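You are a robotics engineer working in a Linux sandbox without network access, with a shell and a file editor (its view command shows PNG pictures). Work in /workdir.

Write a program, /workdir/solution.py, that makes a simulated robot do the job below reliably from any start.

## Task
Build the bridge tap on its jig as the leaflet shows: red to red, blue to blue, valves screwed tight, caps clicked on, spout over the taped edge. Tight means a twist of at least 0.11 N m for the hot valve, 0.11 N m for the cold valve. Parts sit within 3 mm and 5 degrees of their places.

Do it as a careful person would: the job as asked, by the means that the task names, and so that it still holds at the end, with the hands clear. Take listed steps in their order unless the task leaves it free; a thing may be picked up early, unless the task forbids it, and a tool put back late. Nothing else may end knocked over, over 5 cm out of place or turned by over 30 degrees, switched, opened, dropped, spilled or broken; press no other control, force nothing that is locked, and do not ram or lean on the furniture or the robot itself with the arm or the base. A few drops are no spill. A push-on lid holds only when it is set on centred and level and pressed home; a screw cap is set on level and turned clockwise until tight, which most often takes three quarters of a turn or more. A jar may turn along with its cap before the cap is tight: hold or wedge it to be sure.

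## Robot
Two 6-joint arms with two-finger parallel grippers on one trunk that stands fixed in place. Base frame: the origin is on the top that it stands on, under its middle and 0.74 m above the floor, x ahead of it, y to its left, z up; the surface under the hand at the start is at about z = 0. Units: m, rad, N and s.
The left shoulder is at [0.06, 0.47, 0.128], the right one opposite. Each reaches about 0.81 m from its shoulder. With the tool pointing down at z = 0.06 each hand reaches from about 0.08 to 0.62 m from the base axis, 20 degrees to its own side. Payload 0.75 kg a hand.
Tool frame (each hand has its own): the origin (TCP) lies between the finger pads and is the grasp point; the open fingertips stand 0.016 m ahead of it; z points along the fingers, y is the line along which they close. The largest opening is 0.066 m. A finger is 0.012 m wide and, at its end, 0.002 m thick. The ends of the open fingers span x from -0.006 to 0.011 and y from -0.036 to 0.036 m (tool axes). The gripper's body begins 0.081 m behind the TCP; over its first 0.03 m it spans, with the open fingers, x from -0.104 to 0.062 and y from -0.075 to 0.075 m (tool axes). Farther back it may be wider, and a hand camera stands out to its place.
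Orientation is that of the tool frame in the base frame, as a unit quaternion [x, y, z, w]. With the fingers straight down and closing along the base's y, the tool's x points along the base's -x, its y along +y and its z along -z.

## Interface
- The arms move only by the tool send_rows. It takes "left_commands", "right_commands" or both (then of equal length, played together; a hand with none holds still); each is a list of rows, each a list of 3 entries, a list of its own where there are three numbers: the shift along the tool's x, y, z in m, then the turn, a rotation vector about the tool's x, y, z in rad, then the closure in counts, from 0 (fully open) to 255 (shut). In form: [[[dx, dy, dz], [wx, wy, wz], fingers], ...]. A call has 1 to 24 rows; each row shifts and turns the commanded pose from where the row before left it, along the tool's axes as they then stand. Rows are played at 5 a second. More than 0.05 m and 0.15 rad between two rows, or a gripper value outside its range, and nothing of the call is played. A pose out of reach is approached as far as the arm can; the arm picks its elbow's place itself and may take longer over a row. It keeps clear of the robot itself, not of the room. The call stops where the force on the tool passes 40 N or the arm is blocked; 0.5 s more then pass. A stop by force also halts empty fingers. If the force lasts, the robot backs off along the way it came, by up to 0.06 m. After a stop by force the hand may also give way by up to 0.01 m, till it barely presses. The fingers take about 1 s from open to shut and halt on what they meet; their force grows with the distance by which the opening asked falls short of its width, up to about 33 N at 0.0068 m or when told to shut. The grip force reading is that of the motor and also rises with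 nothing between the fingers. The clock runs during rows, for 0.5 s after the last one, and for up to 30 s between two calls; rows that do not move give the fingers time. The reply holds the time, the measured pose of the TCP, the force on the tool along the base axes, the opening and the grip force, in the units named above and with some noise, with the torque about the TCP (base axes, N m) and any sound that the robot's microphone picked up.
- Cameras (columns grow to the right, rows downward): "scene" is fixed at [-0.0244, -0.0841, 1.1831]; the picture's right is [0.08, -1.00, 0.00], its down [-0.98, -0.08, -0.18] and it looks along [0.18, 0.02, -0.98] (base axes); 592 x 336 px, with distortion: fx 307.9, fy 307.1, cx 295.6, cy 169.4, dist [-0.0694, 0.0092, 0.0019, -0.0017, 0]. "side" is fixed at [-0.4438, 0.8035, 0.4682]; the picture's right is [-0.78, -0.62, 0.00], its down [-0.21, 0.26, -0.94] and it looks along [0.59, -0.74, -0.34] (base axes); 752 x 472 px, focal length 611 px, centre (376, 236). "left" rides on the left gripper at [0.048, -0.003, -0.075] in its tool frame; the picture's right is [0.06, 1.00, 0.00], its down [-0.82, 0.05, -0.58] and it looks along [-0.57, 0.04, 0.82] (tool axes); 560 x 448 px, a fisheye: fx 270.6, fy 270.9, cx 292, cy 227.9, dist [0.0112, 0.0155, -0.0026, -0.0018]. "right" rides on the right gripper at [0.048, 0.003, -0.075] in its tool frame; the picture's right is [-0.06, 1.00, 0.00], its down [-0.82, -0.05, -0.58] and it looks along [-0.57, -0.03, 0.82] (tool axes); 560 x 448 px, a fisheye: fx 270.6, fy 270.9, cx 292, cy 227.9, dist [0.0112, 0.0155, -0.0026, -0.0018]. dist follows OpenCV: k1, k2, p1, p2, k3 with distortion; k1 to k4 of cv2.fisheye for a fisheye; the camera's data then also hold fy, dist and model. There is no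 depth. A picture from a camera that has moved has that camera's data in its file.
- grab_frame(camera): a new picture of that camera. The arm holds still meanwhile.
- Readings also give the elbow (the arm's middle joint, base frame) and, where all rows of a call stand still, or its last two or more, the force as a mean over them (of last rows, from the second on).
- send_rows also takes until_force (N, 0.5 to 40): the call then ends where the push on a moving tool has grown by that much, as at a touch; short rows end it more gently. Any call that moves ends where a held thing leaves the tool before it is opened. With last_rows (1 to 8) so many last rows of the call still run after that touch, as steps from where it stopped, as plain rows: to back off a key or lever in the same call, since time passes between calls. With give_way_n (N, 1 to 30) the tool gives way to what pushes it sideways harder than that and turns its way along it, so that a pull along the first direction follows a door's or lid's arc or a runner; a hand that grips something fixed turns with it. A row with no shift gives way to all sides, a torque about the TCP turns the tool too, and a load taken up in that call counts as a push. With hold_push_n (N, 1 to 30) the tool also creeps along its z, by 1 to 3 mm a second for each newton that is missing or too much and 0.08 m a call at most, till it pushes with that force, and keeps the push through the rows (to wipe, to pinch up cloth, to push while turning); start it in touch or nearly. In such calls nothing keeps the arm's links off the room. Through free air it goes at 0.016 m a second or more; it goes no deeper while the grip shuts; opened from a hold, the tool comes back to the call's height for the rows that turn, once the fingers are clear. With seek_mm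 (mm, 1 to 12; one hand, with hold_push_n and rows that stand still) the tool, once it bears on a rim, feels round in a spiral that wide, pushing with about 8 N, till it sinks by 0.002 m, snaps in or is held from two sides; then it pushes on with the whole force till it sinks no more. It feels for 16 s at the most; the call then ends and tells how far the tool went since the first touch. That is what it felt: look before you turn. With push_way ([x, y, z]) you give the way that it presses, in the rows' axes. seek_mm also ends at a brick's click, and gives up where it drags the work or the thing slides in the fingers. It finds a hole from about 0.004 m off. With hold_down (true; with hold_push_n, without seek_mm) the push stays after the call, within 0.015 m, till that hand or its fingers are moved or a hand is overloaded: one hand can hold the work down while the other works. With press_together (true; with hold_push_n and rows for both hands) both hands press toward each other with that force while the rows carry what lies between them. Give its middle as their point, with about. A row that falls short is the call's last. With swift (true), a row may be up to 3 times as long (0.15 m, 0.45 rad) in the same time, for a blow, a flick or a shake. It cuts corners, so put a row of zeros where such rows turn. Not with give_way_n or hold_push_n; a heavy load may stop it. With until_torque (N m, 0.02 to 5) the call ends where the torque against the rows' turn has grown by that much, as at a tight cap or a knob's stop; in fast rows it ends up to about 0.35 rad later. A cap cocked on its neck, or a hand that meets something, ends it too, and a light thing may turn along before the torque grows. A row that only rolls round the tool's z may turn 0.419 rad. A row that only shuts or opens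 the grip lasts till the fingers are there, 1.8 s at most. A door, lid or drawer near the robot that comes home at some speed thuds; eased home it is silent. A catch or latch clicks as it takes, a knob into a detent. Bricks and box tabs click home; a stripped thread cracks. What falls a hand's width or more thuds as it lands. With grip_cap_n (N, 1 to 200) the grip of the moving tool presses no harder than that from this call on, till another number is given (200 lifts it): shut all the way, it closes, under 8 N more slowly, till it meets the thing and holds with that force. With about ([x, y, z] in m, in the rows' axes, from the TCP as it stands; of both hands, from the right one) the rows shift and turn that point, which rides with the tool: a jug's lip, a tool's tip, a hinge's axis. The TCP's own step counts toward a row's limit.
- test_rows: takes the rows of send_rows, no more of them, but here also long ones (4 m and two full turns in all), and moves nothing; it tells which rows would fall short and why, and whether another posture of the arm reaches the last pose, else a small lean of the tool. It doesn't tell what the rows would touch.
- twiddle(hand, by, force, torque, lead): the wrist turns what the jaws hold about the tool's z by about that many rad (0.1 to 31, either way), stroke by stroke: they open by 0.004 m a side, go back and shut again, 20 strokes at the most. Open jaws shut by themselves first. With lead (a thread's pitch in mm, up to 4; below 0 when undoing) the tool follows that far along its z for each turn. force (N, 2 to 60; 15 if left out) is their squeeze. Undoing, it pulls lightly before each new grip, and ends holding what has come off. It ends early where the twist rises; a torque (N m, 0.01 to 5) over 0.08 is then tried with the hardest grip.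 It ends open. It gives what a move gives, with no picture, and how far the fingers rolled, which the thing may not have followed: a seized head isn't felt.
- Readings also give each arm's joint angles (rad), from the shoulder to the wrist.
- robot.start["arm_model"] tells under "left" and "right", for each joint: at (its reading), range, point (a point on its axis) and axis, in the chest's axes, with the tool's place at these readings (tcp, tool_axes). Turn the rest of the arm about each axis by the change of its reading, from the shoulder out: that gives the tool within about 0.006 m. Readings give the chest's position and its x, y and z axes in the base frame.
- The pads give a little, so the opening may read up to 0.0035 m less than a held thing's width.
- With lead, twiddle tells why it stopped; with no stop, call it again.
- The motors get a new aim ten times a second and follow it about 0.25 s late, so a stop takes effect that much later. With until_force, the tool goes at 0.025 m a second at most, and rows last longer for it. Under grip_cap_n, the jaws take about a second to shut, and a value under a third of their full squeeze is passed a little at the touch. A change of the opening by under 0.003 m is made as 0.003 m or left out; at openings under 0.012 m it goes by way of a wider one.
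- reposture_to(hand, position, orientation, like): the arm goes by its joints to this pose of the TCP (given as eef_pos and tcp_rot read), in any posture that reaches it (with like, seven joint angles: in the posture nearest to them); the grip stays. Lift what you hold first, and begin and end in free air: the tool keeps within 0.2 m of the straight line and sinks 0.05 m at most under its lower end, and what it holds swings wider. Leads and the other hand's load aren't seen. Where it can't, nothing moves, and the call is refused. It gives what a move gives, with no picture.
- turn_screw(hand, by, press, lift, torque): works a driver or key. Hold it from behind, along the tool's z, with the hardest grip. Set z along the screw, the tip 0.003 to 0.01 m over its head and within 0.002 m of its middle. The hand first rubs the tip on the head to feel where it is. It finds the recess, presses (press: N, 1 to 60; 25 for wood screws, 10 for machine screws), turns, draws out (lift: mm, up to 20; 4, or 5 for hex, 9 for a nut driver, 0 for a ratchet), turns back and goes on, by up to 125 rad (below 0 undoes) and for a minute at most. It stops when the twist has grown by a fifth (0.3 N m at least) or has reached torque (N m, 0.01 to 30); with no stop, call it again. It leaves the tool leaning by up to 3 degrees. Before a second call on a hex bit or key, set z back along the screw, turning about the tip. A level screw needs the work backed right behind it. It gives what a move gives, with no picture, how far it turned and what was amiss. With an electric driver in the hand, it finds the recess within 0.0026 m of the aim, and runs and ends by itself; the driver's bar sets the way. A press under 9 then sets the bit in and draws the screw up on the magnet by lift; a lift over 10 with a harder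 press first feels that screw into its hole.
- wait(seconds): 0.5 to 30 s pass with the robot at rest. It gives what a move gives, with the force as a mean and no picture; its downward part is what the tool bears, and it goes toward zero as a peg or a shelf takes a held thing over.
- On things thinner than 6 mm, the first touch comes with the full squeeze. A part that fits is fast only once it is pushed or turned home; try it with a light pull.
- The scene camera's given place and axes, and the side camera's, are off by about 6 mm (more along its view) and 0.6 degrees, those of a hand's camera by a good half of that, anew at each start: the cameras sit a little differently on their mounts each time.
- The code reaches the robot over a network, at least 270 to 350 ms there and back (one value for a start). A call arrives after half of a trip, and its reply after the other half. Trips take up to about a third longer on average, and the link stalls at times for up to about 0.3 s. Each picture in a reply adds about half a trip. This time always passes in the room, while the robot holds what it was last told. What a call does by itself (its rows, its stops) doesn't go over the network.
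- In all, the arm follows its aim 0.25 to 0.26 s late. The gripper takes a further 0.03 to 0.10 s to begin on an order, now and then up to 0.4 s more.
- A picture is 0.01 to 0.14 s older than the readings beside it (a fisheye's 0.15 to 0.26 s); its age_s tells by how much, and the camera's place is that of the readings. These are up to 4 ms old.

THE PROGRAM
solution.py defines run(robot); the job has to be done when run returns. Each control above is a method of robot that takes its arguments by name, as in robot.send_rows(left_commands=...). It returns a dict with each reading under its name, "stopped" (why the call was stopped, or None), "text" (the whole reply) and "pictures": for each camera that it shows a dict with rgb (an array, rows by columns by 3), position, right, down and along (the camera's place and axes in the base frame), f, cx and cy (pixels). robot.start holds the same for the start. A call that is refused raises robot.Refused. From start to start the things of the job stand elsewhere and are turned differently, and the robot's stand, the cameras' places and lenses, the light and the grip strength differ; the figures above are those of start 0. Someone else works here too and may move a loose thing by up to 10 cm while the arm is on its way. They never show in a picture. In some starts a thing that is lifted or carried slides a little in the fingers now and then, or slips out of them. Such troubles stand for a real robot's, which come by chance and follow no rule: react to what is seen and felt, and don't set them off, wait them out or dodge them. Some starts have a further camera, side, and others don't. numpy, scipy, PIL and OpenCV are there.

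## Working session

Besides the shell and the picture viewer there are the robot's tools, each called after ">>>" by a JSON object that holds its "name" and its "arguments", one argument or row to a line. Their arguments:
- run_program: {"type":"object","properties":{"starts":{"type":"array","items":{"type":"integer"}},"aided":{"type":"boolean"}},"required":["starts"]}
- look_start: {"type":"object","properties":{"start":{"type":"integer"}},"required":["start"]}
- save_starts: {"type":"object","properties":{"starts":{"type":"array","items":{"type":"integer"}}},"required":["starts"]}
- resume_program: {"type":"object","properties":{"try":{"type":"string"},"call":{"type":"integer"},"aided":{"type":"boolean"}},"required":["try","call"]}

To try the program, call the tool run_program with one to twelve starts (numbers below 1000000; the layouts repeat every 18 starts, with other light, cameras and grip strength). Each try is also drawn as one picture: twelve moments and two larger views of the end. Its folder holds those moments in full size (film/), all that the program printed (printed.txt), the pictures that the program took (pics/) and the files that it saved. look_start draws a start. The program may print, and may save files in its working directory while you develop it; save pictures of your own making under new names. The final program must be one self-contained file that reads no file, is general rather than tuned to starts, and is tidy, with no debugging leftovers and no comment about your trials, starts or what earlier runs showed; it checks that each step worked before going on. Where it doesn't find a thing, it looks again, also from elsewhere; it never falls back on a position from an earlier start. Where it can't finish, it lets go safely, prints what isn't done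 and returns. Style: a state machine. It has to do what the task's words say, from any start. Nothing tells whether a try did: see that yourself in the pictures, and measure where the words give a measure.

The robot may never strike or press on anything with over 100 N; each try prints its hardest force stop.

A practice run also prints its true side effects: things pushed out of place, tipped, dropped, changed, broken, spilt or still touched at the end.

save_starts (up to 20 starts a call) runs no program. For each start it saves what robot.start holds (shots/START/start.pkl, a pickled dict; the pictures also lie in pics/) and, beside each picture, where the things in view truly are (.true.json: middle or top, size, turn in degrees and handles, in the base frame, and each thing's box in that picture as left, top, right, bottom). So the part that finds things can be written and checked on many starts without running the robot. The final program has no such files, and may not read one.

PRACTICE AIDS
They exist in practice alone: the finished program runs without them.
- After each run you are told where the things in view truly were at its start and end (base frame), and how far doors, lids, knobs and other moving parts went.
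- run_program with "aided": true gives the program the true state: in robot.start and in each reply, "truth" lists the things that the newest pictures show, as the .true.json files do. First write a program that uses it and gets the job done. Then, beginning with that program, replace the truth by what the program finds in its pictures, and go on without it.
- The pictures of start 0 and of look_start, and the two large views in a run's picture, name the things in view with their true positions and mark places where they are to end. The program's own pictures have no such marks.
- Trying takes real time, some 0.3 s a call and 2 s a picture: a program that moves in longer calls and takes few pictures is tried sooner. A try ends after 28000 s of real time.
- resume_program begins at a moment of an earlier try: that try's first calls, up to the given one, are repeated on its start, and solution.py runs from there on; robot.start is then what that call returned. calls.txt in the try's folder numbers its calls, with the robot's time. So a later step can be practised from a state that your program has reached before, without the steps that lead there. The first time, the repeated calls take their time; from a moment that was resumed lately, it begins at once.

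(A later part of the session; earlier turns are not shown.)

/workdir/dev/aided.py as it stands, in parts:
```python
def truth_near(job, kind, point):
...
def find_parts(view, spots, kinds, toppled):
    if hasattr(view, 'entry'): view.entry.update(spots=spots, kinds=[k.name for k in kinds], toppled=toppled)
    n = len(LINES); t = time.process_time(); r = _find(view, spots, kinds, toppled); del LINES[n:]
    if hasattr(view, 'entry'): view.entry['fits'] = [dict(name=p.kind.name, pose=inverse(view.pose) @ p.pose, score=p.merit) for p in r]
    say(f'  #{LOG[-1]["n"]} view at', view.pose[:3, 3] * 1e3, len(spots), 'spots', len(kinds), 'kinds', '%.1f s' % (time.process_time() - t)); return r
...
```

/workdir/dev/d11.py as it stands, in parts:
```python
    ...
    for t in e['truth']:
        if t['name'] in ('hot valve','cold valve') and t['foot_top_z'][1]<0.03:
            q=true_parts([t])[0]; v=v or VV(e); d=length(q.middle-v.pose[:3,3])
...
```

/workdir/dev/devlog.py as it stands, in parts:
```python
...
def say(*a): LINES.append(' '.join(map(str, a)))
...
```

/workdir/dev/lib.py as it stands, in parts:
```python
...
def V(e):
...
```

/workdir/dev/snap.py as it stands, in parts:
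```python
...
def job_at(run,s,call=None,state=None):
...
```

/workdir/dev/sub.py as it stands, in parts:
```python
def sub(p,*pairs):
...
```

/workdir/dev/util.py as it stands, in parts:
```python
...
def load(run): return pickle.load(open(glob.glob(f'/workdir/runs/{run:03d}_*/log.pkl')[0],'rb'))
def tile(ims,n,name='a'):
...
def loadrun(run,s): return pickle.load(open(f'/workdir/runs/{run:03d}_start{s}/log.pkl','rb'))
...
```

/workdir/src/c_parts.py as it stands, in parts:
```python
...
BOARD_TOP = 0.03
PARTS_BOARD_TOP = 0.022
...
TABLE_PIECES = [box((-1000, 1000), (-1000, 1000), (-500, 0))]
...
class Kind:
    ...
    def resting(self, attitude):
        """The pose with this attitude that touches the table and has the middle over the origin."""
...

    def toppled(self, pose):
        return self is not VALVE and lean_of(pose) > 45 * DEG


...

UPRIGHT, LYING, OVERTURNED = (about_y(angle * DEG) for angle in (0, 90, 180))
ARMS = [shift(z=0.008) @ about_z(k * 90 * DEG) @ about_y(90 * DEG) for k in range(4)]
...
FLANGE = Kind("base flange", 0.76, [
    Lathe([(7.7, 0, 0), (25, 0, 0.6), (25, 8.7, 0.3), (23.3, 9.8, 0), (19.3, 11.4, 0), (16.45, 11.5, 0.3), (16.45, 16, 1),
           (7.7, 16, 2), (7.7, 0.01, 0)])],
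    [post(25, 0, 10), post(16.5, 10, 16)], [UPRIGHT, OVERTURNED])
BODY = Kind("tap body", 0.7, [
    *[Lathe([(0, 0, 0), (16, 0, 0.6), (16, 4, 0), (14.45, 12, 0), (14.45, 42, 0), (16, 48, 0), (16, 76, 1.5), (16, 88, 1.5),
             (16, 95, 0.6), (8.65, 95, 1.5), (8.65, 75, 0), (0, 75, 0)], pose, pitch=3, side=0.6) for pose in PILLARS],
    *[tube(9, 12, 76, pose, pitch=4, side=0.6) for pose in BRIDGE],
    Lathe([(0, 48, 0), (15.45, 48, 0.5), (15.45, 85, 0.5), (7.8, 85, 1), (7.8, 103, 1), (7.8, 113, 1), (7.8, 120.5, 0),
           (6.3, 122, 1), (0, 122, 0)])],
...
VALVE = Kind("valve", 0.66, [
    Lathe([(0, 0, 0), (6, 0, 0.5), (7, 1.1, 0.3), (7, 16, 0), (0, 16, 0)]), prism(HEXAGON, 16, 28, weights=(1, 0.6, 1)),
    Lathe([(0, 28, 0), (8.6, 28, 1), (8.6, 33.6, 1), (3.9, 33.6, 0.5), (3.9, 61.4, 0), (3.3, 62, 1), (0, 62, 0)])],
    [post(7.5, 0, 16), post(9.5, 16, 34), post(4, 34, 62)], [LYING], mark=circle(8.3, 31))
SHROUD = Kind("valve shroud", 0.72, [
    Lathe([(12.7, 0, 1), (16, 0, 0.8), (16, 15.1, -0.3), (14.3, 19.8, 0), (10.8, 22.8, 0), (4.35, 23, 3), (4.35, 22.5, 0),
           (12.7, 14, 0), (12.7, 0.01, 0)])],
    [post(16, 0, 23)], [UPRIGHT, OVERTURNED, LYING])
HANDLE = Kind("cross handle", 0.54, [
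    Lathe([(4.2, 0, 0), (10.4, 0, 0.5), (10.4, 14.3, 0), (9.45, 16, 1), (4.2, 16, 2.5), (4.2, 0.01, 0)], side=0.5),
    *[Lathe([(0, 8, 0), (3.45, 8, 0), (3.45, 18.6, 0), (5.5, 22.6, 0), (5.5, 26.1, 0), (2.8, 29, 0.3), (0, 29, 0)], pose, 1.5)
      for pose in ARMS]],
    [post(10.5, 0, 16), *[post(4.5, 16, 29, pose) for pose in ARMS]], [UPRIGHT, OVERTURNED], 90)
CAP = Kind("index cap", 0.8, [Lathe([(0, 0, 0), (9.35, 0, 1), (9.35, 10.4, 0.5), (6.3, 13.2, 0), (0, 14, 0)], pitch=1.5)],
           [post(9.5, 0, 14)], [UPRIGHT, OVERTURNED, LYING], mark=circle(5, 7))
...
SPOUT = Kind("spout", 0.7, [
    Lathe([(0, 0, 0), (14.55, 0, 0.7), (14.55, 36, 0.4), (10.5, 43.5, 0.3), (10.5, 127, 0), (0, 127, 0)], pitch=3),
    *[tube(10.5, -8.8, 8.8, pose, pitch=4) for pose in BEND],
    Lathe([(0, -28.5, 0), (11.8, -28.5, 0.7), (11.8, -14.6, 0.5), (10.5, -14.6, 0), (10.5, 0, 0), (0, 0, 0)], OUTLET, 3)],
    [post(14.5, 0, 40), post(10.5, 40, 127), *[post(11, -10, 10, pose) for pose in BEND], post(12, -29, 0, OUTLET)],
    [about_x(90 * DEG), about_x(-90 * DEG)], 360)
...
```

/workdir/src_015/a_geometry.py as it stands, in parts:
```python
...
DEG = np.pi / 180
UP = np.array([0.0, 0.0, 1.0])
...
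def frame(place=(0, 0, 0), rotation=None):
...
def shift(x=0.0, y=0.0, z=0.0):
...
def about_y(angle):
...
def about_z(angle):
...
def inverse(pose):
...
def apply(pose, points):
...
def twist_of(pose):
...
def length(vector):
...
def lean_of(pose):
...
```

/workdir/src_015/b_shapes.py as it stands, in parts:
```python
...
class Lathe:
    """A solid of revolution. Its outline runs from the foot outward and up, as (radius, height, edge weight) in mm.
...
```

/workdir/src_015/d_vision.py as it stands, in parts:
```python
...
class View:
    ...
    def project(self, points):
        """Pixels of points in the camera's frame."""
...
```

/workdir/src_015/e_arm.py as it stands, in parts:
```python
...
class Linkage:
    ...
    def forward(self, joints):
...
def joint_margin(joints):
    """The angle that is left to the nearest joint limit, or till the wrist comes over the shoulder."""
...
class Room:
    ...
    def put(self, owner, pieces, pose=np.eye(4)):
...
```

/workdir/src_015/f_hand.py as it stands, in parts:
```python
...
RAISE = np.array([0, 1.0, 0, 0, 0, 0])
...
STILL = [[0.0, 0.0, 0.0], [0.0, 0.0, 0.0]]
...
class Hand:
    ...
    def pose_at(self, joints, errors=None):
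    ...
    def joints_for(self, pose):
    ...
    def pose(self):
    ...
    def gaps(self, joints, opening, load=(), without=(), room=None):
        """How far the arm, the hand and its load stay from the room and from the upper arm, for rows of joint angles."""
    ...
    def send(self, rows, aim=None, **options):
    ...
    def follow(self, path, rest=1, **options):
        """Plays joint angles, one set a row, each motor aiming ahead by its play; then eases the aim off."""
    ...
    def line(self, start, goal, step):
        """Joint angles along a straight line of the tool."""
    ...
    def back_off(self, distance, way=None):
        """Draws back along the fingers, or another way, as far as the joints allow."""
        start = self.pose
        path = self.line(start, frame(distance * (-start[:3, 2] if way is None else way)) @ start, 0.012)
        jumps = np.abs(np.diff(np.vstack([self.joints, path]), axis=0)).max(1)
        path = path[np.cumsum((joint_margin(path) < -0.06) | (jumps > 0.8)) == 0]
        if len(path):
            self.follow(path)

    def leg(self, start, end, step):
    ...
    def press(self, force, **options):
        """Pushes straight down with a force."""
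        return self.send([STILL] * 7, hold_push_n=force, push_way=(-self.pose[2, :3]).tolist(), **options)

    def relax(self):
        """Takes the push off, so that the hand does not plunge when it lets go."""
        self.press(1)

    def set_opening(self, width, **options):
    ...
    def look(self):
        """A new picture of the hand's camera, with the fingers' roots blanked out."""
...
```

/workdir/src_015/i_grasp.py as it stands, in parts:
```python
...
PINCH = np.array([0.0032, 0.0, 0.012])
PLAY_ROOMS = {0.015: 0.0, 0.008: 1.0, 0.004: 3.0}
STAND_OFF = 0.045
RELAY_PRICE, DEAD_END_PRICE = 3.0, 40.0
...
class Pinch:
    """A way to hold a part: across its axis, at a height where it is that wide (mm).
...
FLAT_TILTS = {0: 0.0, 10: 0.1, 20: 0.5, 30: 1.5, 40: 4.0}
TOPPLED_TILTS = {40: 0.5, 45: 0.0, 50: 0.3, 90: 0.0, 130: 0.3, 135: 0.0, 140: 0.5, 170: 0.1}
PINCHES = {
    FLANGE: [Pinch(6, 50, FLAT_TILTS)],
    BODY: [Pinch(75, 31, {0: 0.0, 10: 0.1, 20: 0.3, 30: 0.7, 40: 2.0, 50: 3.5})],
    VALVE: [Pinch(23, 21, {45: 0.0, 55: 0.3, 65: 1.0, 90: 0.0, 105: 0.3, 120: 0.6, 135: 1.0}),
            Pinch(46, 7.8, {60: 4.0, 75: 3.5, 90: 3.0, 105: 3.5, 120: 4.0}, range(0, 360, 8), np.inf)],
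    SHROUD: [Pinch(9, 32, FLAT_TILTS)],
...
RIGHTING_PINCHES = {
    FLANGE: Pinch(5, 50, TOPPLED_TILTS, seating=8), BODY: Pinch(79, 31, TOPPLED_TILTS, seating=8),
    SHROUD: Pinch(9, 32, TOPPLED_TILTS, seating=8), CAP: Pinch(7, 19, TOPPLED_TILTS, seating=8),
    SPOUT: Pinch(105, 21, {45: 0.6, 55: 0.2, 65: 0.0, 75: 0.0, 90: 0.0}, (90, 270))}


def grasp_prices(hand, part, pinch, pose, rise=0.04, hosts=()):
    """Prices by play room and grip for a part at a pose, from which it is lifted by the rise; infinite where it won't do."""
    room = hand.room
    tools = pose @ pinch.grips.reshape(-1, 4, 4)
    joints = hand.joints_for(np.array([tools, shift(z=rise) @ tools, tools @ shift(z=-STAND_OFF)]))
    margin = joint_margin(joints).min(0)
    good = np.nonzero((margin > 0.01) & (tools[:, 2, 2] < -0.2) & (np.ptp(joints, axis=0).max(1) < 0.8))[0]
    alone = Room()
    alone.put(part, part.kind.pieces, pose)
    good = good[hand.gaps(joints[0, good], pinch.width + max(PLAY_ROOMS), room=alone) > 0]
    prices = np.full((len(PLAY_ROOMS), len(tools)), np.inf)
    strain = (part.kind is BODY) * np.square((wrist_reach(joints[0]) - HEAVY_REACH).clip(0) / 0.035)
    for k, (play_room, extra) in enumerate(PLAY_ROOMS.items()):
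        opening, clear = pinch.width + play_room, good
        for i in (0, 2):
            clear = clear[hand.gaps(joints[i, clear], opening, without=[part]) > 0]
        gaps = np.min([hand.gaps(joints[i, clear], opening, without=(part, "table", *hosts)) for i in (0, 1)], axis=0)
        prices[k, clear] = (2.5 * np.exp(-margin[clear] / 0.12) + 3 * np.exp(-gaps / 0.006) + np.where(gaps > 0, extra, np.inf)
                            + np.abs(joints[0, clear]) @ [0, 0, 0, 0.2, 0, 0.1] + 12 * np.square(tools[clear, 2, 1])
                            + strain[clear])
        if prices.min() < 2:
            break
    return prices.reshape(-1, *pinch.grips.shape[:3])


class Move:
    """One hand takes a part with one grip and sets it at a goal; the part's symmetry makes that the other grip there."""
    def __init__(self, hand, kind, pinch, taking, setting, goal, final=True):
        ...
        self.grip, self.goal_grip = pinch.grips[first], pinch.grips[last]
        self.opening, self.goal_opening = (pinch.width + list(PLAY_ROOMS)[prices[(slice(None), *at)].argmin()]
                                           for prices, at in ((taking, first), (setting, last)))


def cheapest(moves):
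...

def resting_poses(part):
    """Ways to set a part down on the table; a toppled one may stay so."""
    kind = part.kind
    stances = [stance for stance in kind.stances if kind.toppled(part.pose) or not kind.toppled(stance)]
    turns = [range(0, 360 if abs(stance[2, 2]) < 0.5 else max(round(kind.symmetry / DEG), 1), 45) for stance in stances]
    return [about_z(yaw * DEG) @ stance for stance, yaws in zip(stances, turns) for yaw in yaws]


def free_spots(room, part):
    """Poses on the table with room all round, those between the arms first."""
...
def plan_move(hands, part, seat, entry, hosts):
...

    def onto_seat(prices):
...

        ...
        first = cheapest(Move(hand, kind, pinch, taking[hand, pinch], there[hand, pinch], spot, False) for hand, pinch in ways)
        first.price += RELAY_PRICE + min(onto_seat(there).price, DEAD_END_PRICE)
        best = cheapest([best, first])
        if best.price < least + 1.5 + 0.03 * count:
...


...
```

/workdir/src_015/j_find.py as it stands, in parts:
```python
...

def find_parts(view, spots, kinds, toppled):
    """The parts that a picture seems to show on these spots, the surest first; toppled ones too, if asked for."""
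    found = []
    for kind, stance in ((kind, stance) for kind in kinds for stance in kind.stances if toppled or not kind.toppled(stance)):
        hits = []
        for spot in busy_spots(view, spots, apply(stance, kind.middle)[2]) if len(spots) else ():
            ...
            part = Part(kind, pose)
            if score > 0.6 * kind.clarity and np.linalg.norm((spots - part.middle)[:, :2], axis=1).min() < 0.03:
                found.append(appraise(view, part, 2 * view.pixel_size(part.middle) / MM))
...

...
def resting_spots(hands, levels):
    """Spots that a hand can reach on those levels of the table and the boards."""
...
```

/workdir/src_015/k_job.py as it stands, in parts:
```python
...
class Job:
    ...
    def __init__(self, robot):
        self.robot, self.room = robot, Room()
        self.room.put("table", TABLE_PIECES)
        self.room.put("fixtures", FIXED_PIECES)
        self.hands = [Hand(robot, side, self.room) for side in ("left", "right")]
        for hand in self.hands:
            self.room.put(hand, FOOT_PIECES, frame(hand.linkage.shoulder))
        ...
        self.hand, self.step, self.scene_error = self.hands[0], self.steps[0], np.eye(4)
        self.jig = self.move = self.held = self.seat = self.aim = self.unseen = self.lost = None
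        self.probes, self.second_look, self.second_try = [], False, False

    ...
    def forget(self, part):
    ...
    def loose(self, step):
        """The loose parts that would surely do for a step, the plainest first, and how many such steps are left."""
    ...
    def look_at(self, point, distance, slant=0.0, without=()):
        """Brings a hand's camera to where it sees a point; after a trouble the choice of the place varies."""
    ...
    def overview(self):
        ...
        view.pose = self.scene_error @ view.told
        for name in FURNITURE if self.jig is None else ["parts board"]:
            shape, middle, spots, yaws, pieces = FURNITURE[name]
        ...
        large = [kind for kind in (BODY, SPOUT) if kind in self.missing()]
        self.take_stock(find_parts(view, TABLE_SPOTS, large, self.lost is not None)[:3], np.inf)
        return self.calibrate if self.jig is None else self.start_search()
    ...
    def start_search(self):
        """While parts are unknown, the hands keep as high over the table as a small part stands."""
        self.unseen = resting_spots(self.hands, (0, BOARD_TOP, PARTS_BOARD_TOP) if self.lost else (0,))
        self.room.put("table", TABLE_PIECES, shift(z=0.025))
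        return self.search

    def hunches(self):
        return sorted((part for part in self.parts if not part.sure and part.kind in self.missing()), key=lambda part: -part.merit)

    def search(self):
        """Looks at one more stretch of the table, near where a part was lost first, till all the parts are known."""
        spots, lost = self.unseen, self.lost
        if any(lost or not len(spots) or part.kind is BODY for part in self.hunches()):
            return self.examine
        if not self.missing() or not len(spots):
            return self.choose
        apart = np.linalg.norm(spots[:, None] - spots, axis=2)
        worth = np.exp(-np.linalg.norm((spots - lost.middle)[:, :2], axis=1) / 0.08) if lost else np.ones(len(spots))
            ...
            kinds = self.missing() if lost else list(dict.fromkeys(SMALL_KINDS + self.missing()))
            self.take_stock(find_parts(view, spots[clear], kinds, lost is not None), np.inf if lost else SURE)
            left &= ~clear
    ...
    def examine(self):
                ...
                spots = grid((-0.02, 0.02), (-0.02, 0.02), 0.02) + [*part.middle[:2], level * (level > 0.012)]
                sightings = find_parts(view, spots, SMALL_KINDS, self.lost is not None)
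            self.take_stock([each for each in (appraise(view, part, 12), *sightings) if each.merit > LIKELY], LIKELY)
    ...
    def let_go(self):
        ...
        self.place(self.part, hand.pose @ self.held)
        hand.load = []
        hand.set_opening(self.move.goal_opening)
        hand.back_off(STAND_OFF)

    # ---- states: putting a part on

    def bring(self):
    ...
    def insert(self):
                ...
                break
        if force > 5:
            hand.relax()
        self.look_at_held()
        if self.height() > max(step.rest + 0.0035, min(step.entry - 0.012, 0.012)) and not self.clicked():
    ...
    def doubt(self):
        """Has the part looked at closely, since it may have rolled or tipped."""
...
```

```bash
cd /workdir; cat > dev/p7.py <<'E'
from lib import *
import glob,os
for d in sorted(glob.glob('/workdir/runs/0*_start*')):
    if not os.path.exists(d+'/log.pkl'): continue
    try: D=pickle.load(open(d+'/log.pkl','rb'));L=D['log']
    except Exception: continue
    for i,e in enumerate(L):
        if e.get('kind')=='send_rows' and 'r' in e and e['r'].get('stopped') and 'left the tool' in e['r']['stopped']:
            h='left' if 'left_commands' in e['kw'] else 'right';p=np.array(e['r'][h+'_eef_pos'])
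            name=e.get('tag','').split(':')[-1].split(' (')[0]
            got=None
            for f in L[i:i+12]:
                T=[t for t in f.get('truth') or [] if t.get('tilt') is not None and (t['name']==name or name in('valve','index cap','spout') and t['name'].endswith(name))]
                if T: 
                    t=min(T,key=lambda t:length(np.array(t['centre'][:2])-p[:2]))
                    if length(np.array(t['centre'][:2])-p[:2])<0.15: got=t
            print(os.path.basename(d),e['n'],e.get('tag'),'tcp z %.0f'%(p[2]*1e3),got and ('moved %.0f'%(length(np.array(got['centre'][:2])-p[:2])*1e3),got['centre'][2],got['tilt']))
E
cd dev; python3 p7.py | cut -c1-200; cd ..; grep -c "" runs/015*/printed.txt; cat runs/015_start{57,54,55,56,71,66,61}/printed.txt | cut -c1-150
```

```text
009_start4 181 grasp:valve (blue) tcp z 60 ('moved 60', 0.01, 90)
012_start26 122 bring:tap body tcp z 134 ('moved 23', 0.061, 0)
012_start34 372 grasp:cross handle (red) tcp z 71 ('moved 7', 0.009, 3)
013_start36 291 grasp:valve shroud (red) tcp z 66 ('moved 75', 0.012, 180)
015_start56 428 set_down:cross handle (red) tcp z 64 ('moved 43', 0.008, 180)
015_start57 462 grasp:cross handle (blue) tcp z 65 ('moved 11', 0.008, 0)
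015_start64 215 bring:valve (red) tcp z 65 ('moved 31', 0.01, 90)
015_start71 79 grasp:base flange (red) tcp z 63 ('moved 4', 0.008, 0)
runs/015_start54/printed.txt:1
runs/015_start55/printed.txt:1
runs/015_start56/printed.txt:1
runs/015_start57/printed.txt:2
runs/015_start59/printed.txt:0
runs/015_start61/printed.txt:1
runs/015_start63/printed.txt:0
runs/015_start64/printed.txt:8
runs/015_start66/printed.txt:2
runs/015_start67/printed.txt:0
runs/015_start68/printed.txt:15
runs/015_start71/printed.txt:1
cross handle (red): the part is not between the fingers
cross handle (blue): the part is not between the fingers
valve shroud (red): the part is not where it was
valve (blue): the part is not where it was
cross handle (red): the right arm did not arrive (stopped in row 10 (right hand): the held thing left the tool; the commanded pose is now the measured
base flange (red): the part is not between the fingers
spout: the part does not sit right
spout: the part does not sit right
cross handle (red): no hand can bring the cross handle to its place
```

```bash
cd /workdir; grep -n "cross handle" runs/015_start56/trace.txt | sed -n 1,60p | cut -c1-200 | grep -v "fit cross"; cat > dev/p8.py <<'E'
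from lib import *
L=loadrun(15,56)['log'];last=None
for e in L:
    T=sorted((round(t['centre'][0],2),round(t['centre'][1],2),round(t['centre'][2],3),t['tilt']) for t in e.get('truth') or [] if t['name']=='cross handle')
    if 420<e['n']<470 and T!=last and T: print(e['n'],e['tag'],T);last=T
E
cd dev; python3 p8.py
```

```text
19:  #47 SEEN cross handle None [ 340.2 -257.6    8. ] lean 0 merit 1.03 kept sure true 12 mm cross handle tilt 0
21:  #47 SEEN cross handle None [ 192.5 -321.7    8. ] lean 0 merit 0.97 kept sure true 12 mm cross handle tilt 0
56:  #85 SEEN cross handle None [ 193.  -321.8    8. ] lean 0 merit 1.01 kept sure true 12 mm cross handle tilt 0
369:[416 t=934] plan:cross handle (red)
371:[416 t=934] approach:cross handle (red)
373:[419 t=940] grasp:cross handle (red)
377:[426 t=952] set_down:cross handle (red)
380:[430 t=963] search:cross handle (red)
382:  #433 SEEN cross handle None [188.6  -6.2   8. ] lean 0 merit 0.92 kept  true 10 mm cross handle tilt 180
383:[433 t=967] examine:cross handle (red)
386:  #435 SEEN cross handle None [190.1  -5.9   8. ] lean 0 merit 0.88 ignored  true 11 mm cross handle tilt 180
387:  #435 SEEN cross handle None [189.9  -6.    8.1] lean 0 merit 0.89 kept sure true 11 mm cross handle tilt 180
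388:[435 t=974] plan:cross handle (red)
390:[435 t=974] approach:cross handle (red)
392:[441 t=996] grasp:cross handle (red)
396:[449 t=1012] align:cross handle (red)
402:[456 t=1023] enter:cross handle (red)
408:[458 t=1024] insert:cross handle (red)
415:[464 t=1035] check:cross handle (red)
421:  CHECK seen [ 0.1  0.  -0.8  0.3  0.3 -0.2] choose TRUTH cross handle [340.  90. 172.] [0.164, 0.18] yaw 0.0 tilt 180
422:[465 t=1035] plan:cross handle (blue)
424:[465 t=1035] approach:cross handle (blue)
426:[469 t=1047] grasp:cross handle (blue)
430:[478 t=1066] align:cross handle (blue)
436:[481 t=1070] enter:cross handle (blue)
443:[484 t=1074] insert:cross handle (blue)
450:[490 t=1084] check:cross handle (blue)
456:  CHECK seen [-0.2  0.3  0.5 -0.7 -0.3 -0.3] choose TRUTH cross handle [340. -90. 172.] [0.164, 0.18] yaw -90.0 tilt 0
421 grasp:cross handle (red) [(0.18, -0.32, 0.008, 0), (0.33, -0.26, 0.008, 0)]
426 grasp:cross handle (red) [(0.18, -0.32, 0.008, 0), (0.33, -0.26, 0.052, 0)]
427 set_down:cross handle (red) [(0.18, -0.32, 0.008, 0), (0.19, -0.04, 0.133, 6)]
428 set_down:cross handle (red) [(0.18, -0.32, 0.008, 0), (0.18, -0.01, 0.008, 180)]
448 grasp:cross handle (red) [(0.18, -0.32, 0.008, 0), (0.18, -0.01, 0.048, 174)]
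449 bring:cross handle (red) [(0.18, -0.32, 0.008, 0), (0.34, 0.09, 0.217, 173)]
451 align:cross handle (red) [(0.18, -0.32, 0.008, 0), (0.34, 0.09, 0.204, 178)]
452 align:cross handle (red) [(0.18, -0.32, 0.008, 0), (0.34, 0.09, 0.197, 179)]
453 align:cross handle (red) [(0.18, -0.32, 0.008, 0), (0.34, 0.09, 0.202, 178)]
455 align:cross handle (red) [(0.18, -0.32, 0.008, 0), (0.34, 0.09, 0.198, 179)]
456 align:cross handle (red) [(0.18, -0.32, 0.008, 0), (0.34, 0.09, 0.199, 178)]
457 enter:cross handle (red) [(0.18, -0.32, 0.008, 0), (0.34, 0.09, 0.189, 178)]
459 insert:cross handle (red) [(0.18, -0.32, 0.008, 0), (0.34, 0.09, 0.185, 176)]
460 insert:cross handle (red) [(0.18, -0.32, 0.008, 0), (0.34, 0.09, 0.172, 179)]
461 insert:cross handle (red) [(0.18, -0.32, 0.008, 0), (0.34, 0.09, 0.172, 180)]
```

```bash
cd /workdir; cat > dev/p9.py <<'E'
from lib import *
KN={k.name:k for k in PINCHES}
ims=[]
for e in loadrun(15,56)['log']:
    if e['kind']=='pic' and e['n'] in (419,435,441,450,459,465,469,479,485,490):
        v=V(e);f=[f for f in e['fits'] if f['name']=='cross handle']
        if not f: continue
        c=v.project(apply(f[0]['pose'],HANDLE.middle));s=0.036*270/length(f[0]['pose'][:3,3])
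        x0,y0=(c-s).astype(int).clip(0);x1,y1=(c+s).astype(int)
        im=cv2.resize(v.rgb[y0:y1,x0:x1],(380,380),interpolation=cv2.INTER_CUBIC);cv2.putText(im,f"{e['n']} {e['tag'][:6]} {e['tag'][-6:]}",(3,14),0,0.5,(255,255,0),1);ims.append(im)
tile(ims,4)
E
cd dev; python3 p9.py
```

```text
(no output)
```

View /workdir/my/a.png

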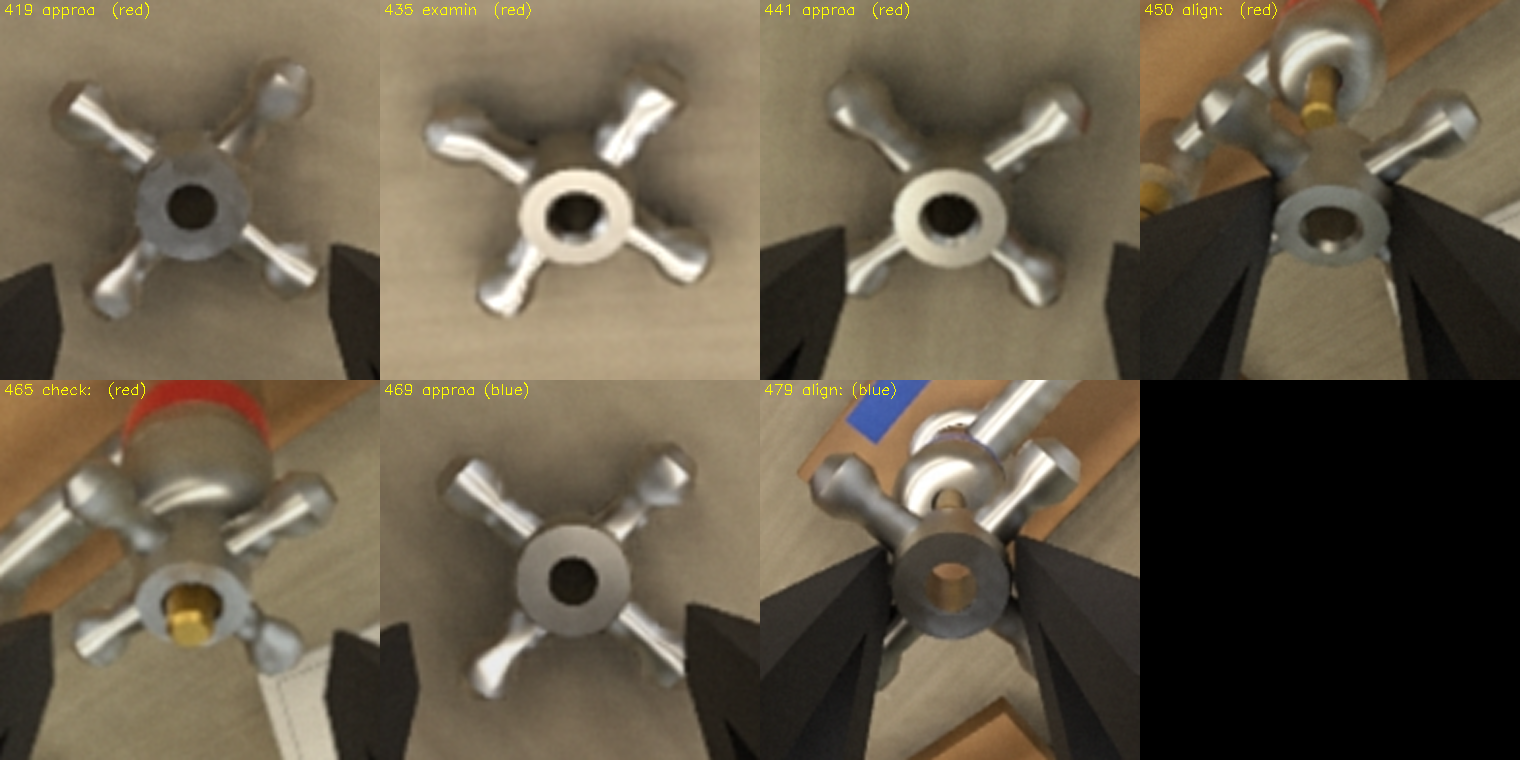

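```bash
cd /workdir; cat > dev/e1.py <<'E'
from sub import sub
sub('src/f_hand.py',
('''        start = self.pose
        path = self.line(start, frame(distance * (-start[:3, 2] if way is None else way)) @ start, 0.012)
        jumps = np.abs(np.diff(np.vstack([self.joints, path]), axis=0)).max(1)
        path = path[np.cumsum((joint_margin(path) < -0.06) | (jumps > 0.8)) == 0]
        if len(path):
            self.follow(path)
''','''        way = -self.pose[:3, 2] if way is None else way
        goal = frame(distance * way) @ self.pose
        for _ in range(3):
            path = self.line(self.pose, goal, 0.012)
            jumps = np.abs(np.diff(np.vstack([self.joints, path]), axis=0)).max(1)
            path = path[np.cumsum((joint_margin(path) < -0.06) | (jumps > 0.8)) == 0]
            if not len(path) or self.follow(path) or (self.pose_at(path[-1]) - self.pose)[:3, 3] @ way < 0.006:
                break
'''),
('''        """Pushes straight down with a force."""
        return self.send([STILL] * 7, hold_push_n=force, push_way=(-self.pose[2, :3]).tolist(), **options)

    def relax(self):
        """Takes the push off, so that the hand does not plunge when it lets go."""
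        self.press(1)
''','''        """Pushes straight down with a force; that leaves the shoulder's aim at the low end of its play."""
        self.send([STILL] * 7, hold_push_n=force, push_way=(-self.pose[2, :3]).tolist(), **options)
        self.lead = self.play * RAISE

    def relax(self):
        """Brings the motors' aims back to where the joints stand, so that the hand does not plunge when it lets go."""
        step = inverse(self.linkage.forward(self.joints + self.lead)) @ self.linkage.forward(self.joints)
        self.send([twist_of(step).reshape(2, 3).tolist()], self.joints)
'''))
sub('src/k_job.py',
('''        if force > 5:
            hand.relax()
''','''        if force > 5:
            hand.press(1)
'''),
('''        hand.load = []
        hand.set_opening(self.move.goal_opening)
        hand.back_off(STAND_OFF)
''','''        hand.load = []
        hand.relax()
        hand.set_opening(self.move.goal_opening)
        hand.back_off(0.012, UP)
        hand.back_off(STAND_OFF - 0.01)
'''))
sub('src/c_parts.py',
('''    def toppled(self, pose):
        return self is not VALVE and lean_of(pose) > 45 * DEG
''','''    def toppled(self, pose):
        return self is not VALVE and lean_of(pose) > 45 * DEG
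'''),
('UPRIGHT, LYING, OVERTURNED = (about_y(angle * DEG) for angle in (0, 90, 180))','UPRIGHT, ON_RIM, LYING, OVERTURNED = (about_y(angle * DEG) for angle in (0, 74, 90, 180))'),
('''    Lathe([(4.2, 0, 0), (10.4, 0, 0.5), (10.4, 14.3, 0), (9.45, 16, 1), (4.2, 16, 2.5), (4.2, 0.01, 0)], side=0.5),''',
 '''    Lathe([(5.7, 0, 2.5), (10.4, 0, 0.5), (10.4, 14.3, 0), (9.45, 16, 1), (4.2, 16, 2.5), (4.2, 2, 0), (5.7, 0.01, 0)], side=0.5),'''))
sub('src/i_grasp.py',
('TOPPLED_TILTS = {40: 0.5, 45: 0.0, 50: 0.3, 90: 0.0, 130: 0.3, 135: 0.0, 140: 0.5, 170: 0.1}',
 'TOPPLED_TILTS = {40: 0.5, 45: 0.0, 50: 0.3, 90: 0.0, 124: 0.3, 127: 0.0, 130: 0.3, 135: 0.0, 140: 0.5, 170: 0.1}'),
('''    SHROUD: Pinch(9, 32, TOPPLED_TILTS, seating=8), CAP: Pinch(7, 19, TOPPLED_TILTS, seating=8),
''','''    SHROUD: Pinch(9, 32, TOPPLED_TILTS, seating=8), CAP: Pinch(7, 19, TOPPLED_TILTS, seating=8),
    HANDLE: Pinch(8, 58, TOPPLED_TILTS, range(0, 360, 90), np.inf),
'''))
E
cd dev; python3 e1.py; cat > p10.py <<'E'
from snap import *
j=job_at(15,64,326); print(j.state,j.call,j.step.name)
p=[p for p in j.parts if p.kind is VALVE and p.colour=='red' and p.sure][0]
for q in list(j.parts):
    if not q.sure or q.kind.toppled(q.pose) : j.forget(q)
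j.room.put("table", TABLE_PIECES)
print(p.middle,p.pose[:3,2],twist_of(j.furniture['parts board']), apply(inverse(j.furniture['parts board']),p.middle),inverse(j.furniture['parts board'])[:3,:3]@p.pose[:3,2])
for hand in j.hands:
  for pinch in PINCHES[VALVE]:
    tools=p.pose@pinch.grips.reshape(-1,4,4);q=hand.joints_for(tools);good=(joint_margin(q)>0.01)&(tools[:,2,2]<-0.2)
    for play in (0.004,0,-0.004):
        g=hand.gaps(q[good],pinch.width+play,without=[p]);i=g.argmax() if len(g) else None
        print(hand.side,pinch.width,play,good.sum(),i is not None and ('%.1f'%(g[i]*1e3),tools[good][i][:3,2],tools[good][i][2,1]))
print([(t['name'],t['centre'],t['yaw']) for t in loadrun(15,64)['log'][325]['truth'] if t['name'] in('parts board','hot valve')])
E
python3 p10.py
```

```text
examine 326 valve (red)Traceback (most recent call last):
  File "/workdir/dev/p10.py", line 3, in <module>
    p=[p for p in j.parts if p.kind is VALVE and p.colour=='red' and p.sure][0]
      ~~~~~~~~~~~~~~~~~~~~~~~~~~~~~~~~~~~~~~~~~~~~~~~~~~~~~~~~~~~~~~~~~~~~~~^^^
IndexError: list index out of range
```

```bash
cd /workdir/dev; sed -i 's/job_at(15,64,326)/job_at(15,64,325)/; s/ and p.sure\]\[0\]/][0]/; s/if not q.sure or/if q is not p and not q.sure or/' p10.py; python3 p10.py
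```

```text
recover 325 valve (red)
[ 0.428 -0.172  0.031] [-0.213 -0.977  0.005] [ 0.353 -0.237  0.    -0.    -0.    -1.626] [-0.069  0.071  0.031] [ 0.987 -0.159  0.005]
left 0.021 0.004 13 ('-2.8', array([ 0.189, -0.768, -0.612]), np.float64(0.4913154976283457))
left 0.021 0 13 ('-1.8', array([ 0.189, -0.768, -0.612]), np.float64(0.4913154976283457))
left 0.021 -0.004 13 ('-0.8', array([ 0.189, -0.768, -0.612]), np.float64(0.4913154976283457))
left 0.0078 0.004 9 ('-16.8', array([ 0.43 , -0.609, -0.667]), np.float64(0.6350933938462343))
left 0.0078 0 9 ('-16.8', array([ 0.43 , -0.609, -0.667]), np.float64(0.6350933938462343))
left 0.0078 -0.004 9 ('-16.8', array([ 0.43 , -0.609, -0.667]), np.float64(0.6350933938462343))
right 0.021 0.004 96 ('6.5', array([-0.263,  0.053, -0.963]), np.float64(-0.26845517084401904))
right 0.021 0 96 ('6.8', array([-0.263,  0.053, -0.963]), np.float64(-0.26845517084401904))
right 0.021 -0.004 96 ('7.2', array([-0.263,  0.053, -0.963]), np.float64(-0.26845517084401904))
right 0.0078 0.004 140 ('6.3', array([-0.147,  0.027, -0.989]), np.float64(0.14905981988042089))
right 0.0078 0 140 ('5.5', array([-0.147,  0.027, -0.989]), np.float64(0.14905981988042089))
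right 0.0078 -0.004 140 ('5.4', array([-0.011, -0.003, -1.   ]), np.float64(0.009992518343431388))
[('hot valve', [0.438, -0.179, 0.01], 167.0), ('parts board', [0.353, -0.235, 0.025], -92.0)]
```

```bash
cd /workdir/dev; sed -i "s/job_at(15,64,325)/job_at(15,64,322)/; s/p.colour=='red'\]\[0\]/p.colour=='red' and p.middle[2]<0.02][0]/" p10.py; python3 p10.py
```

```text
examine 320 valve (red)
[ 0.438 -0.182  0.009] [-0.22  -0.976 -0.012] [ 0.353 -0.237  0.    -0.    -0.    -1.626] [-0.06   0.081  0.009] [ 0.986 -0.166 -0.012]
left 0.021 0.004 8 ('-14.4', array([ 0.189, -0.76 , -0.622]), np.float64(-0.49670809005230593))
left 0.021 0 8 ('-12.7', array([ 0.189, -0.76 , -0.622]), np.float64(-0.49670809005230593))
left 0.021 -0.004 8 ('-11.0', array([ 0.189, -0.76 , -0.622]), np.float64(-0.49670809005230593))
left 0.0078 0.004 3 ('-26.3', array([ 0.59 , -0.639, -0.493]), np.float64(-0.8268730581510421))
left 0.0078 0 3 ('-26.3', array([ 0.59 , -0.639, -0.493]), np.float64(-0.8268730581510421))
left 0.0078 -0.004 3 ('-26.3', array([ 0.59 , -0.639, -0.493]), np.float64(-0.8268730581510421))
right 0.021 0.004 93 ('-2.9', array([-0.489,  0.12 , -0.864]), np.float64(0.5032150075800257))
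right 0.021 0 93 ('-1.2', array([-0.489,  0.12 , -0.864]), np.float64(0.5032150075800257))
right 0.021 -0.004 93 ('0.3', array([-0.489,  0.12 , -0.864]), np.float64(0.5032150075800257))
right 0.0078 0.004 142 ('-0.1', array([-0.726,  0.171, -0.666]), np.float64(-0.7456014460611053))
right 0.0078 0 142 ('1.2', array([-0.726,  0.171, -0.666]), np.float64(-0.7456014460611053))
right 0.0078 -0.004 142 ('2.3', array([-0.628,  0.151, -0.764]), np.float64(-0.6456160310290958))
[('hot valve', [0.438, -0.179, 0.01], 167.0), ('parts board', [0.353, -0.235, 0.025], -92.0)]
```

```bash
cd /workdir; cat > dev/e2.py <<'E'
from sub import sub
sub('src/i_grasp.py',
('PLAY_ROOMS = {0.015: 0.0, 0.008: 1.0, 0.004: 3.0}','PLAY_ROOMS = {0.015: 0.0, 0.008: 1.0, 0.004: 3.0, -0.003: 12.0}'),
('''    """Prices by play room and grip for a part at a pose, from which it is lifted by the rise; infinite where it won't do."""
''','''    """Prices by play room and grip for a part at a pose, from which it is lifted by the rise; infinite where it won't do.

    A play room below 0 stands for the least one, with the fingers allowed to brush what is next to the part."""
'''),
('''        self.opening, self.goal_opening = (pinch.width + list(PLAY_ROOMS)[prices[(slice(None), *at)].argmin()]
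''','''        self.opening, self.goal_opening = (pinch.width + max(list(PLAY_ROOMS)[prices[(slice(None), *at)].argmin()], 0.004)
'''),
('''    """Ways to set a part down on the table; a toppled one may stay so."""
    kind = part.kind
    stances = [stance for stance in kind.stances if kind.toppled(part.pose) or not kind.toppled(stance)]
''','''    """Ways to set a part down. One that is upside down goes on its side, or on its rim so that it tips the right way up."""
    kind = part.kind
    stances = [stance for stance in kind.stances if kind is SPOUT or not kind.toppled(stance)]
    if upside_down(part.pose):
        stances = [kind.resting(ON_RIM if kind in (FLANGE, HANDLE) else LYING)]
'''),
('''def resting_poses(part):''','''def upside_down(pose):
    return lean_of(pose) > 135 * DEG


def resting_poses(part):'''),
('''        first.price += RELAY_PRICE + min(onto_seat(there).price, DEAD_END_PRICE)
''','''        first.price += RELAY_PRICE + (0 if upside_down(part.pose) else min(onto_seat(there).price, DEAD_END_PRICE))
'''))
sub('src/j_find.py',
('''def find_parts(view, spots, kinds, toppled):
    """The parts that a picture seems to show on these spots, the surest first; toppled ones too, if asked for."""
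    found = []
    for kind, stance in ((kind, stance) for kind in kinds for stance in kind.stances if toppled or not kind.toppled(stance)):
''','''def find_parts(view, spots, kinds, lost):
    """The parts that a picture seems to show on these spots, the surest first; the one that was lost may have toppled."""
    found = []
    for kind, stance in ((kind, stance) for kind in kinds for stance in kind.stances
                         if lost and kind is lost.kind or not kind.toppled(stance)):
'''),
('.min() < 0.03:','.min() < 0.022:'))
sub('src/k_job.py',
('large, self.lost is not None)','large, self.lost)'),
('kinds, lost is not None)','kinds, lost)'),
('SMALL_KINDS, self.lost is not None)','SMALL_KINDS, self.lost)'),
('''        self.unseen = resting_spots(self.hands, (0, BOARD_TOP, PARTS_BOARD_TOP) if self.lost else (0,))
        self.room.put("table", TABLE_PIECES, shift(z=0.025))
        return self.search

    def hunches(self):
        return sorted((part for part in self.parts if not part.sure and part.kind in self.missing()), key=lambda part: -part.merit)

    def search(self):
        """Looks at one more stretch of the table, near where a part was lost first, till all the parts are known."""
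        spots, lost = self.unseen, self.lost
        if any(lost or not len(spots) or part.kind is BODY for part in self.hunches()):
            return self.examine
        if not self.missing() or not len(spots):
            return self.choose
''','''        self.unseen = resting_spots(self.hands, [0])
        self.boards = resting_spots(self.hands, [BOARD_TOP, PARTS_BOARD_TOP]) if self.lost else []
        self.room.put("table", TABLE_PIECES, shift(z=0.025))
        return self.search

    def hunches(self):
        """The doubtful sightings that may be of a missing part; in the end, one of another kind may be too."""
        missing = self.missing()
        parts = [part for part in self.parts if not part.sure and (part.kind in missing or missing and not len(self.unseen))]
        return sorted(parts, key=lambda part: (part.kind not in missing, -part.merit))

    def search(self):
        """Looks at one more stretch of the table, near where a part was lost first, till all the parts are known."""
        spots, lost = self.unseen, self.lost
        if any(lost or not len(spots) or part.kind is BODY for part in self.hunches()):
            return self.examine
        if not self.missing() or not len(spots) + len(self.boards):
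            return self.choose
        if not len(spots):
            spots, self.boards = self.boards, []
'''),
('''        self.room.put("table", TABLE_PIECES)
        left = [step''','''        self.room.put("table", TABLE_PIECES)
        for part in [part for part in self.parts if not part.sure]:
            self.forget(part)
        left = [step'''),
('self.seat = self.aim = self.unseen = self.lost = None\n        self.probes, self.second_look, self.second_try = [], False, False',
 'self.seat = self.aim = self.lost = None\n        self.unseen, self.boards, self.probes, self.second_look, self.second_try = [], [], [], False, False'))
sub('dev/aided.py',("toppled=toppled)","toppled=toppled and toppled.kind.name)"))
E
cd dev; python3 e2.py; cat > topple.py <<'E'
QUEUE = [(0, 0, 106), (7, 0, 106), (5, 0, 90), (9, 0, 90), (5, 1, 90), (10, 0, 90), (5, 'last', 180), (10, 'last', 180)]
class ToppleJob(DevJob):
    target = None
    def choose(self):
        if not QUEUE:
            self.target = None; say('QUEUE DONE'); return None
        self.room.put("table", TABLE_PIECES); self.lost = None
        for part in [part for part in self.parts if not part.sure]: self.forget(part)
        idx, which, self.target = QUEUE.pop(0); self.step = self.steps[idx]; self.step.troubles = 0
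        parts = self.loose(self.step)[0]
        parts = [p for p in parts if lean_of(p.pose) < 0.5] if which != 'last' else [p for p in parts if 1 < lean_of(p.pose) < 2]
        if not parts: say('SKIP', idx); return self.choose
        self.step.part = parts[0]
        return self.plan
    def plan(self):
        part = self.part; kind = part.kind; pinch = RIGHTING_PINCHES[kind]; moves = []
        rest = kind.resting(about_y(self.target * DEG))
        spots = [s @ inverse(resting_poses(part)[0]) for s in free_spots(self.room, part)[:200:7]]
        for hand in self.hands:
            taking = grasp_prices(hand, part, pinch, part.pose)
            for spot in spots[:12]:
                for yaw in range(0, 360, 45):
                    goal = shift(*spot[:2, 3]) @ about_z(yaw * DEG) @ rest
                    moves.append(Move(hand, kind, pinch, taking, grasp_prices(hand, part, pinch, goal), goal, False))
        self.move = cheapest(moves)
        if not np.isfinite(self.move.price): say('NO WAY'); return self.choose
        return self.approach
    def set_down(self):
        super().set_down()
        for distance, slant in ((0.3, 0), (0.3, 30), (0.2, 45), (0.17, 10), (0.17, 30)):
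            self.step.troubles += 1
            if self.look_at(self.part.middle, distance, slant * DEG, [self.part]):
                self.robot.tag = 'photo:' + self.step.name; self.hand.look()
        self.step.troubles = 0
        t = truth_near(self, self.part.kind, self.part.middle); say('  NOW', t and (t['name'], t['centre'], t['tilt'], t['yaw']))
        return self.doubt()
_resume = resume
def resume(robot):
    job = _resume(robot); job.__class__ = ToppleJob; job.boards = []; return job
E
python3 -c "
from snap import *
for s in (63,67,59,61): print(s,job_at(15,s,None,'plan')[:1],job_at(15,s,None,'choose')[:1])"
```

```text
63 [] []
67 [] []
59 [] []
61 [] []
```

```bash
cd /workdir/dev; python3 -c "
from snap import *
for s in (63,67,59,61): print(s,job_at(15,s,None,'approach')[:1])"; cd ..; grep -n "plan:base flange (red)" runs/015_start63/trace.txt
```

```text
63 [(57, 'approach')]
67 [(53, 'approach')]
59 [(118, 'approach')]
61 [(74, 'approach')]
40:[57 t=171] plan:base flange (red)
```

```bash
cd /workdir; python3 dev/mkres.py 15 63 57 aided.py+topple.py choose
```

```text
resumes at choose
```

>>> {"name": "resume_program", "arguments": {
  "try": "015_start63",
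  "call": 57,
  "aided": true
}}

```text
start 63: the program ran to its end; ended at 685 s after 220 calls; force stops 0; side effects: none; picture: runs/016_start63/film.png
truly, at the start (base frame, m): tap body middle [0.312, 0.455, 0.061], turned -85.0 degrees; base flange middle [0.091, 0.061, 0.008], turned 21.0 degrees; valve shroud middle [0.353, 0.188, 0.012], turned 109.0 degrees; cross handle middle [0.457, -0.05, 0.008], turned 100.0 degrees; base flange middle [0.451, 0.166, 0.008], turned -58.0 degrees; valve shroud middle [0.189, 0.036, 0.012], turned 102.0 degrees; cross handle middle [0.153, -0.058, 0.008], turned 100.0 degrees; bearing ring middle [0.484, 0.083, 0.005], turned -82.0 degrees; swan-neck spout middle [0.391, -0.324, 0.116], turned -86.0 degrees; hot valve middle [0.425, -0.488, 0.01], turned -107.0 degrees; red index cap middle [0.274, -0.331, 0.007], turned 141.0 degrees; cold valve middle [0.095, -0.141, 0.01], turned -55.0 degrees; blue index cap middle [0.164, 0.088, 0.007], turned 56.0 degrees; parts board middle [0.405, -0.268, 0.025], turned -86.0 degrees; leaflet middle [0.653, -0.043, 0.133], turned -91.0 degrees
truly, at the end (base frame, m): 
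ENDED set_down:valve shroud (red) AttributeError("'NoneType' object has no attribute 'middle'")
```

```bash
cd /workdir; grep -v " fit \|settle\|view at" runs/016_start63/trace.txt | cut -c1-170 | head -80
```

```text
[57 t=0] plan:base flange (red)
  left tilt 45f price 1.5 final False w 50+15
[57 t=0] approach:base flange (red)
[62 t=195] grasp:base flange (red)
  width 48.6 F [ 0.8 -0.6 -3.3]
[69 t=207] set_down:base flange (red)
  NOW ('base flange', [0.448, 0.276, 0.008], 180, 111.0)
[91 t=254] examine:base flange (red)
  #93 SEEN base flange None [445.  273.7   8.4] lean 179 merit 0.87 kept sure true 4 mm base flange tilt 180
[93 t=256] plan:cross handle (red)
  right tilt 50 price 2.0 final False w 58+15
[93 t=256] approach:cross handle (red)
[98 t=278] grasp:cross handle (red)
  width 57.0 F [ 0.6 -0.2 -2.4]
[104 t=289] set_down:cross handle (red)
  NOW ('cross handle', [0.141, -0.138, 0.008], 180, 83.0)
[123 t=331] examine:cross handle (red)
  #125 SEEN cross handle None [ 137.1 -139.4    8. ] lean 0 merit 0.91 kept sure true 4 mm cross handle tilt 180
[125 t=333] plan:valve shroud (red)
  right tilt 45 price 0.7 final False w 32+15
[125 t=333] approach:valve shroud (red)
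[129 t=353] grasp:valve shroud (red)
  width 30.0 F [ 1.   0.6 -2. ]
[136 t=365] set_down:valve shroud (red)
  NOW ('valve shroud', [0.133, -0.309, 0.016], 90, -44.0)
[157 t=410] examine:valve shroud (red)
[159 t=412] search:valve shroud (red)
  #161 SEEN valve shroud None [ 127.1 -315.8   15.9] lean 90 merit 0.73 kept  true 9 mm valve shroud tilt 90
  #161 SEEN valve shroud None [ 152.1 -124.5   15.8] lean 89 merit 0.66 kept  FALSE
  #161 SEEN valve shroud None [ 387.3 -142.4   15.7] lean 91 merit 0.54 ignored  FALSE
  #161 SEEN valve shroud None [ 137.3 -143.5   11.4] lean 0 merit 0.54 ignored  FALSE
[161 t=417] examine:valve shroud (red)
  #163 SEEN valve shroud None [ 128.5 -310.4   15.5] lean 94 merit 0.69 kept sure true 5 mm valve shroud tilt 90
[163 t=421] plan:index cap (red)
  right tilt 45f price 1.0 final False w 19+15
[163 t=421] approach:index cap (red)
[166 t=433] grasp:index cap (red)
  width 17.9 F [-0.4 -2.4 -2. ]
[170 t=441] set_down:index cap (red)
  NOW ('red index cap', [0.14, 0.003, 0.009], 90, -136.0)
[190 t=482] examine:index cap (red)
  #192 SEEN index cap red [136.2   1.7   8.6] lean 90 merit 1.05 kept sure true 4 mm red index cap tilt 90
  #192 SEEN index cap red [136.2   1.7   8.8] lean 90 merit 1.05 ignored  true 4 mm red index cap tilt 90
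[192 t=484] plan:valve shroud (red)
  left tilt 45 price 0.7 final False w 32+15
[192 t=484] approach:valve shroud (red)
[198 t=510] grasp:valve shroud (red)
  width 30.8 F [-0.9 -0.1 -1.9]
[205 t=522] set_down:valve shroud (red)
  NOW ('valve shroud', [0.173, 0.2, 0.015], 90, -87.0)
[226 t=566] examine:valve shroud (red)
  #228 SEEN valve shroud None [170.1 198.5  15. ] lean 90 merit 1.10 kept sure true 3 mm valve shroud tilt 90
  #228 SEEN valve shroud None [170.1 198.3  14.8] lean 90 merit 1.10 ignored  true 3 mm valve shroud tilt 90
[228 t=568] plan:index cap (blue)
  left tilt 45 price 0.7 final False w 19+15
[228 t=568] approach:index cap (blue)
[231 t=581] grasp:index cap (blue)
  width 17.9 F [-0.4  1.  -2.3]
[238 t=594] set_down:index cap (blue)
  NOW ('blue index cap', [0.102, 0.142, 0.009], 90, -133.0)
[258 t=633] examine:index cap (blue)
  #260 SEEN index cap blue [ 99.1 140.3   8.8] lean 90 merit 0.97 kept sure true 3 mm blue index cap tilt 90
  #260 SEEN index cap blue [ 99.  140.4   9.1] lean 90 merit 0.97 ignored  true 3 mm blue index cap tilt 90
[260 t=635] plan:valve shroud (red)
  left tilt 135 price 0.8 final False w 32+15
[260 t=635] approach:valve shroud (red)
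[263 t=658] grasp:valve shroud (red)
  width 30.0 F [ 0.3  0.4 -2.3]
[268 t=667] set_down:valve shroud (red)
Traceback (most recent call last):
  File "solution.py", line 2208, in run
    try: job.run(getattr(job, SNAP[0])) if SNAP else job.run()
         ~~~~~~~^^^^^^^^^^^^^^^^^^^^^^^
  File "solution.py", line 1514, in run
    state = state()
  File "solution.py", line 2126, in g
    SNAPS[job.robot.n] = (name, snapshot(job)); r = f()
                                                    ~^^
  File "solution.py", line 2242, in set_down
    if self.look_at(self.part.middle, distance, slant * DEG, [self.part]):
```

```bash
cd /workdir; sed -i 's/^        super().set_down()/        part = self.part; super().set_down(); self.step.part = part/' dev/topple.py; sed "s/^QUEUE = .*/QUEUE = [(10, 'last', 180)]/" dev/topple.py > dev/topple2.py; python3 dev/mkres.py 16 63 260 aided.py+topple2.py
```

```text
resumes at approach
```

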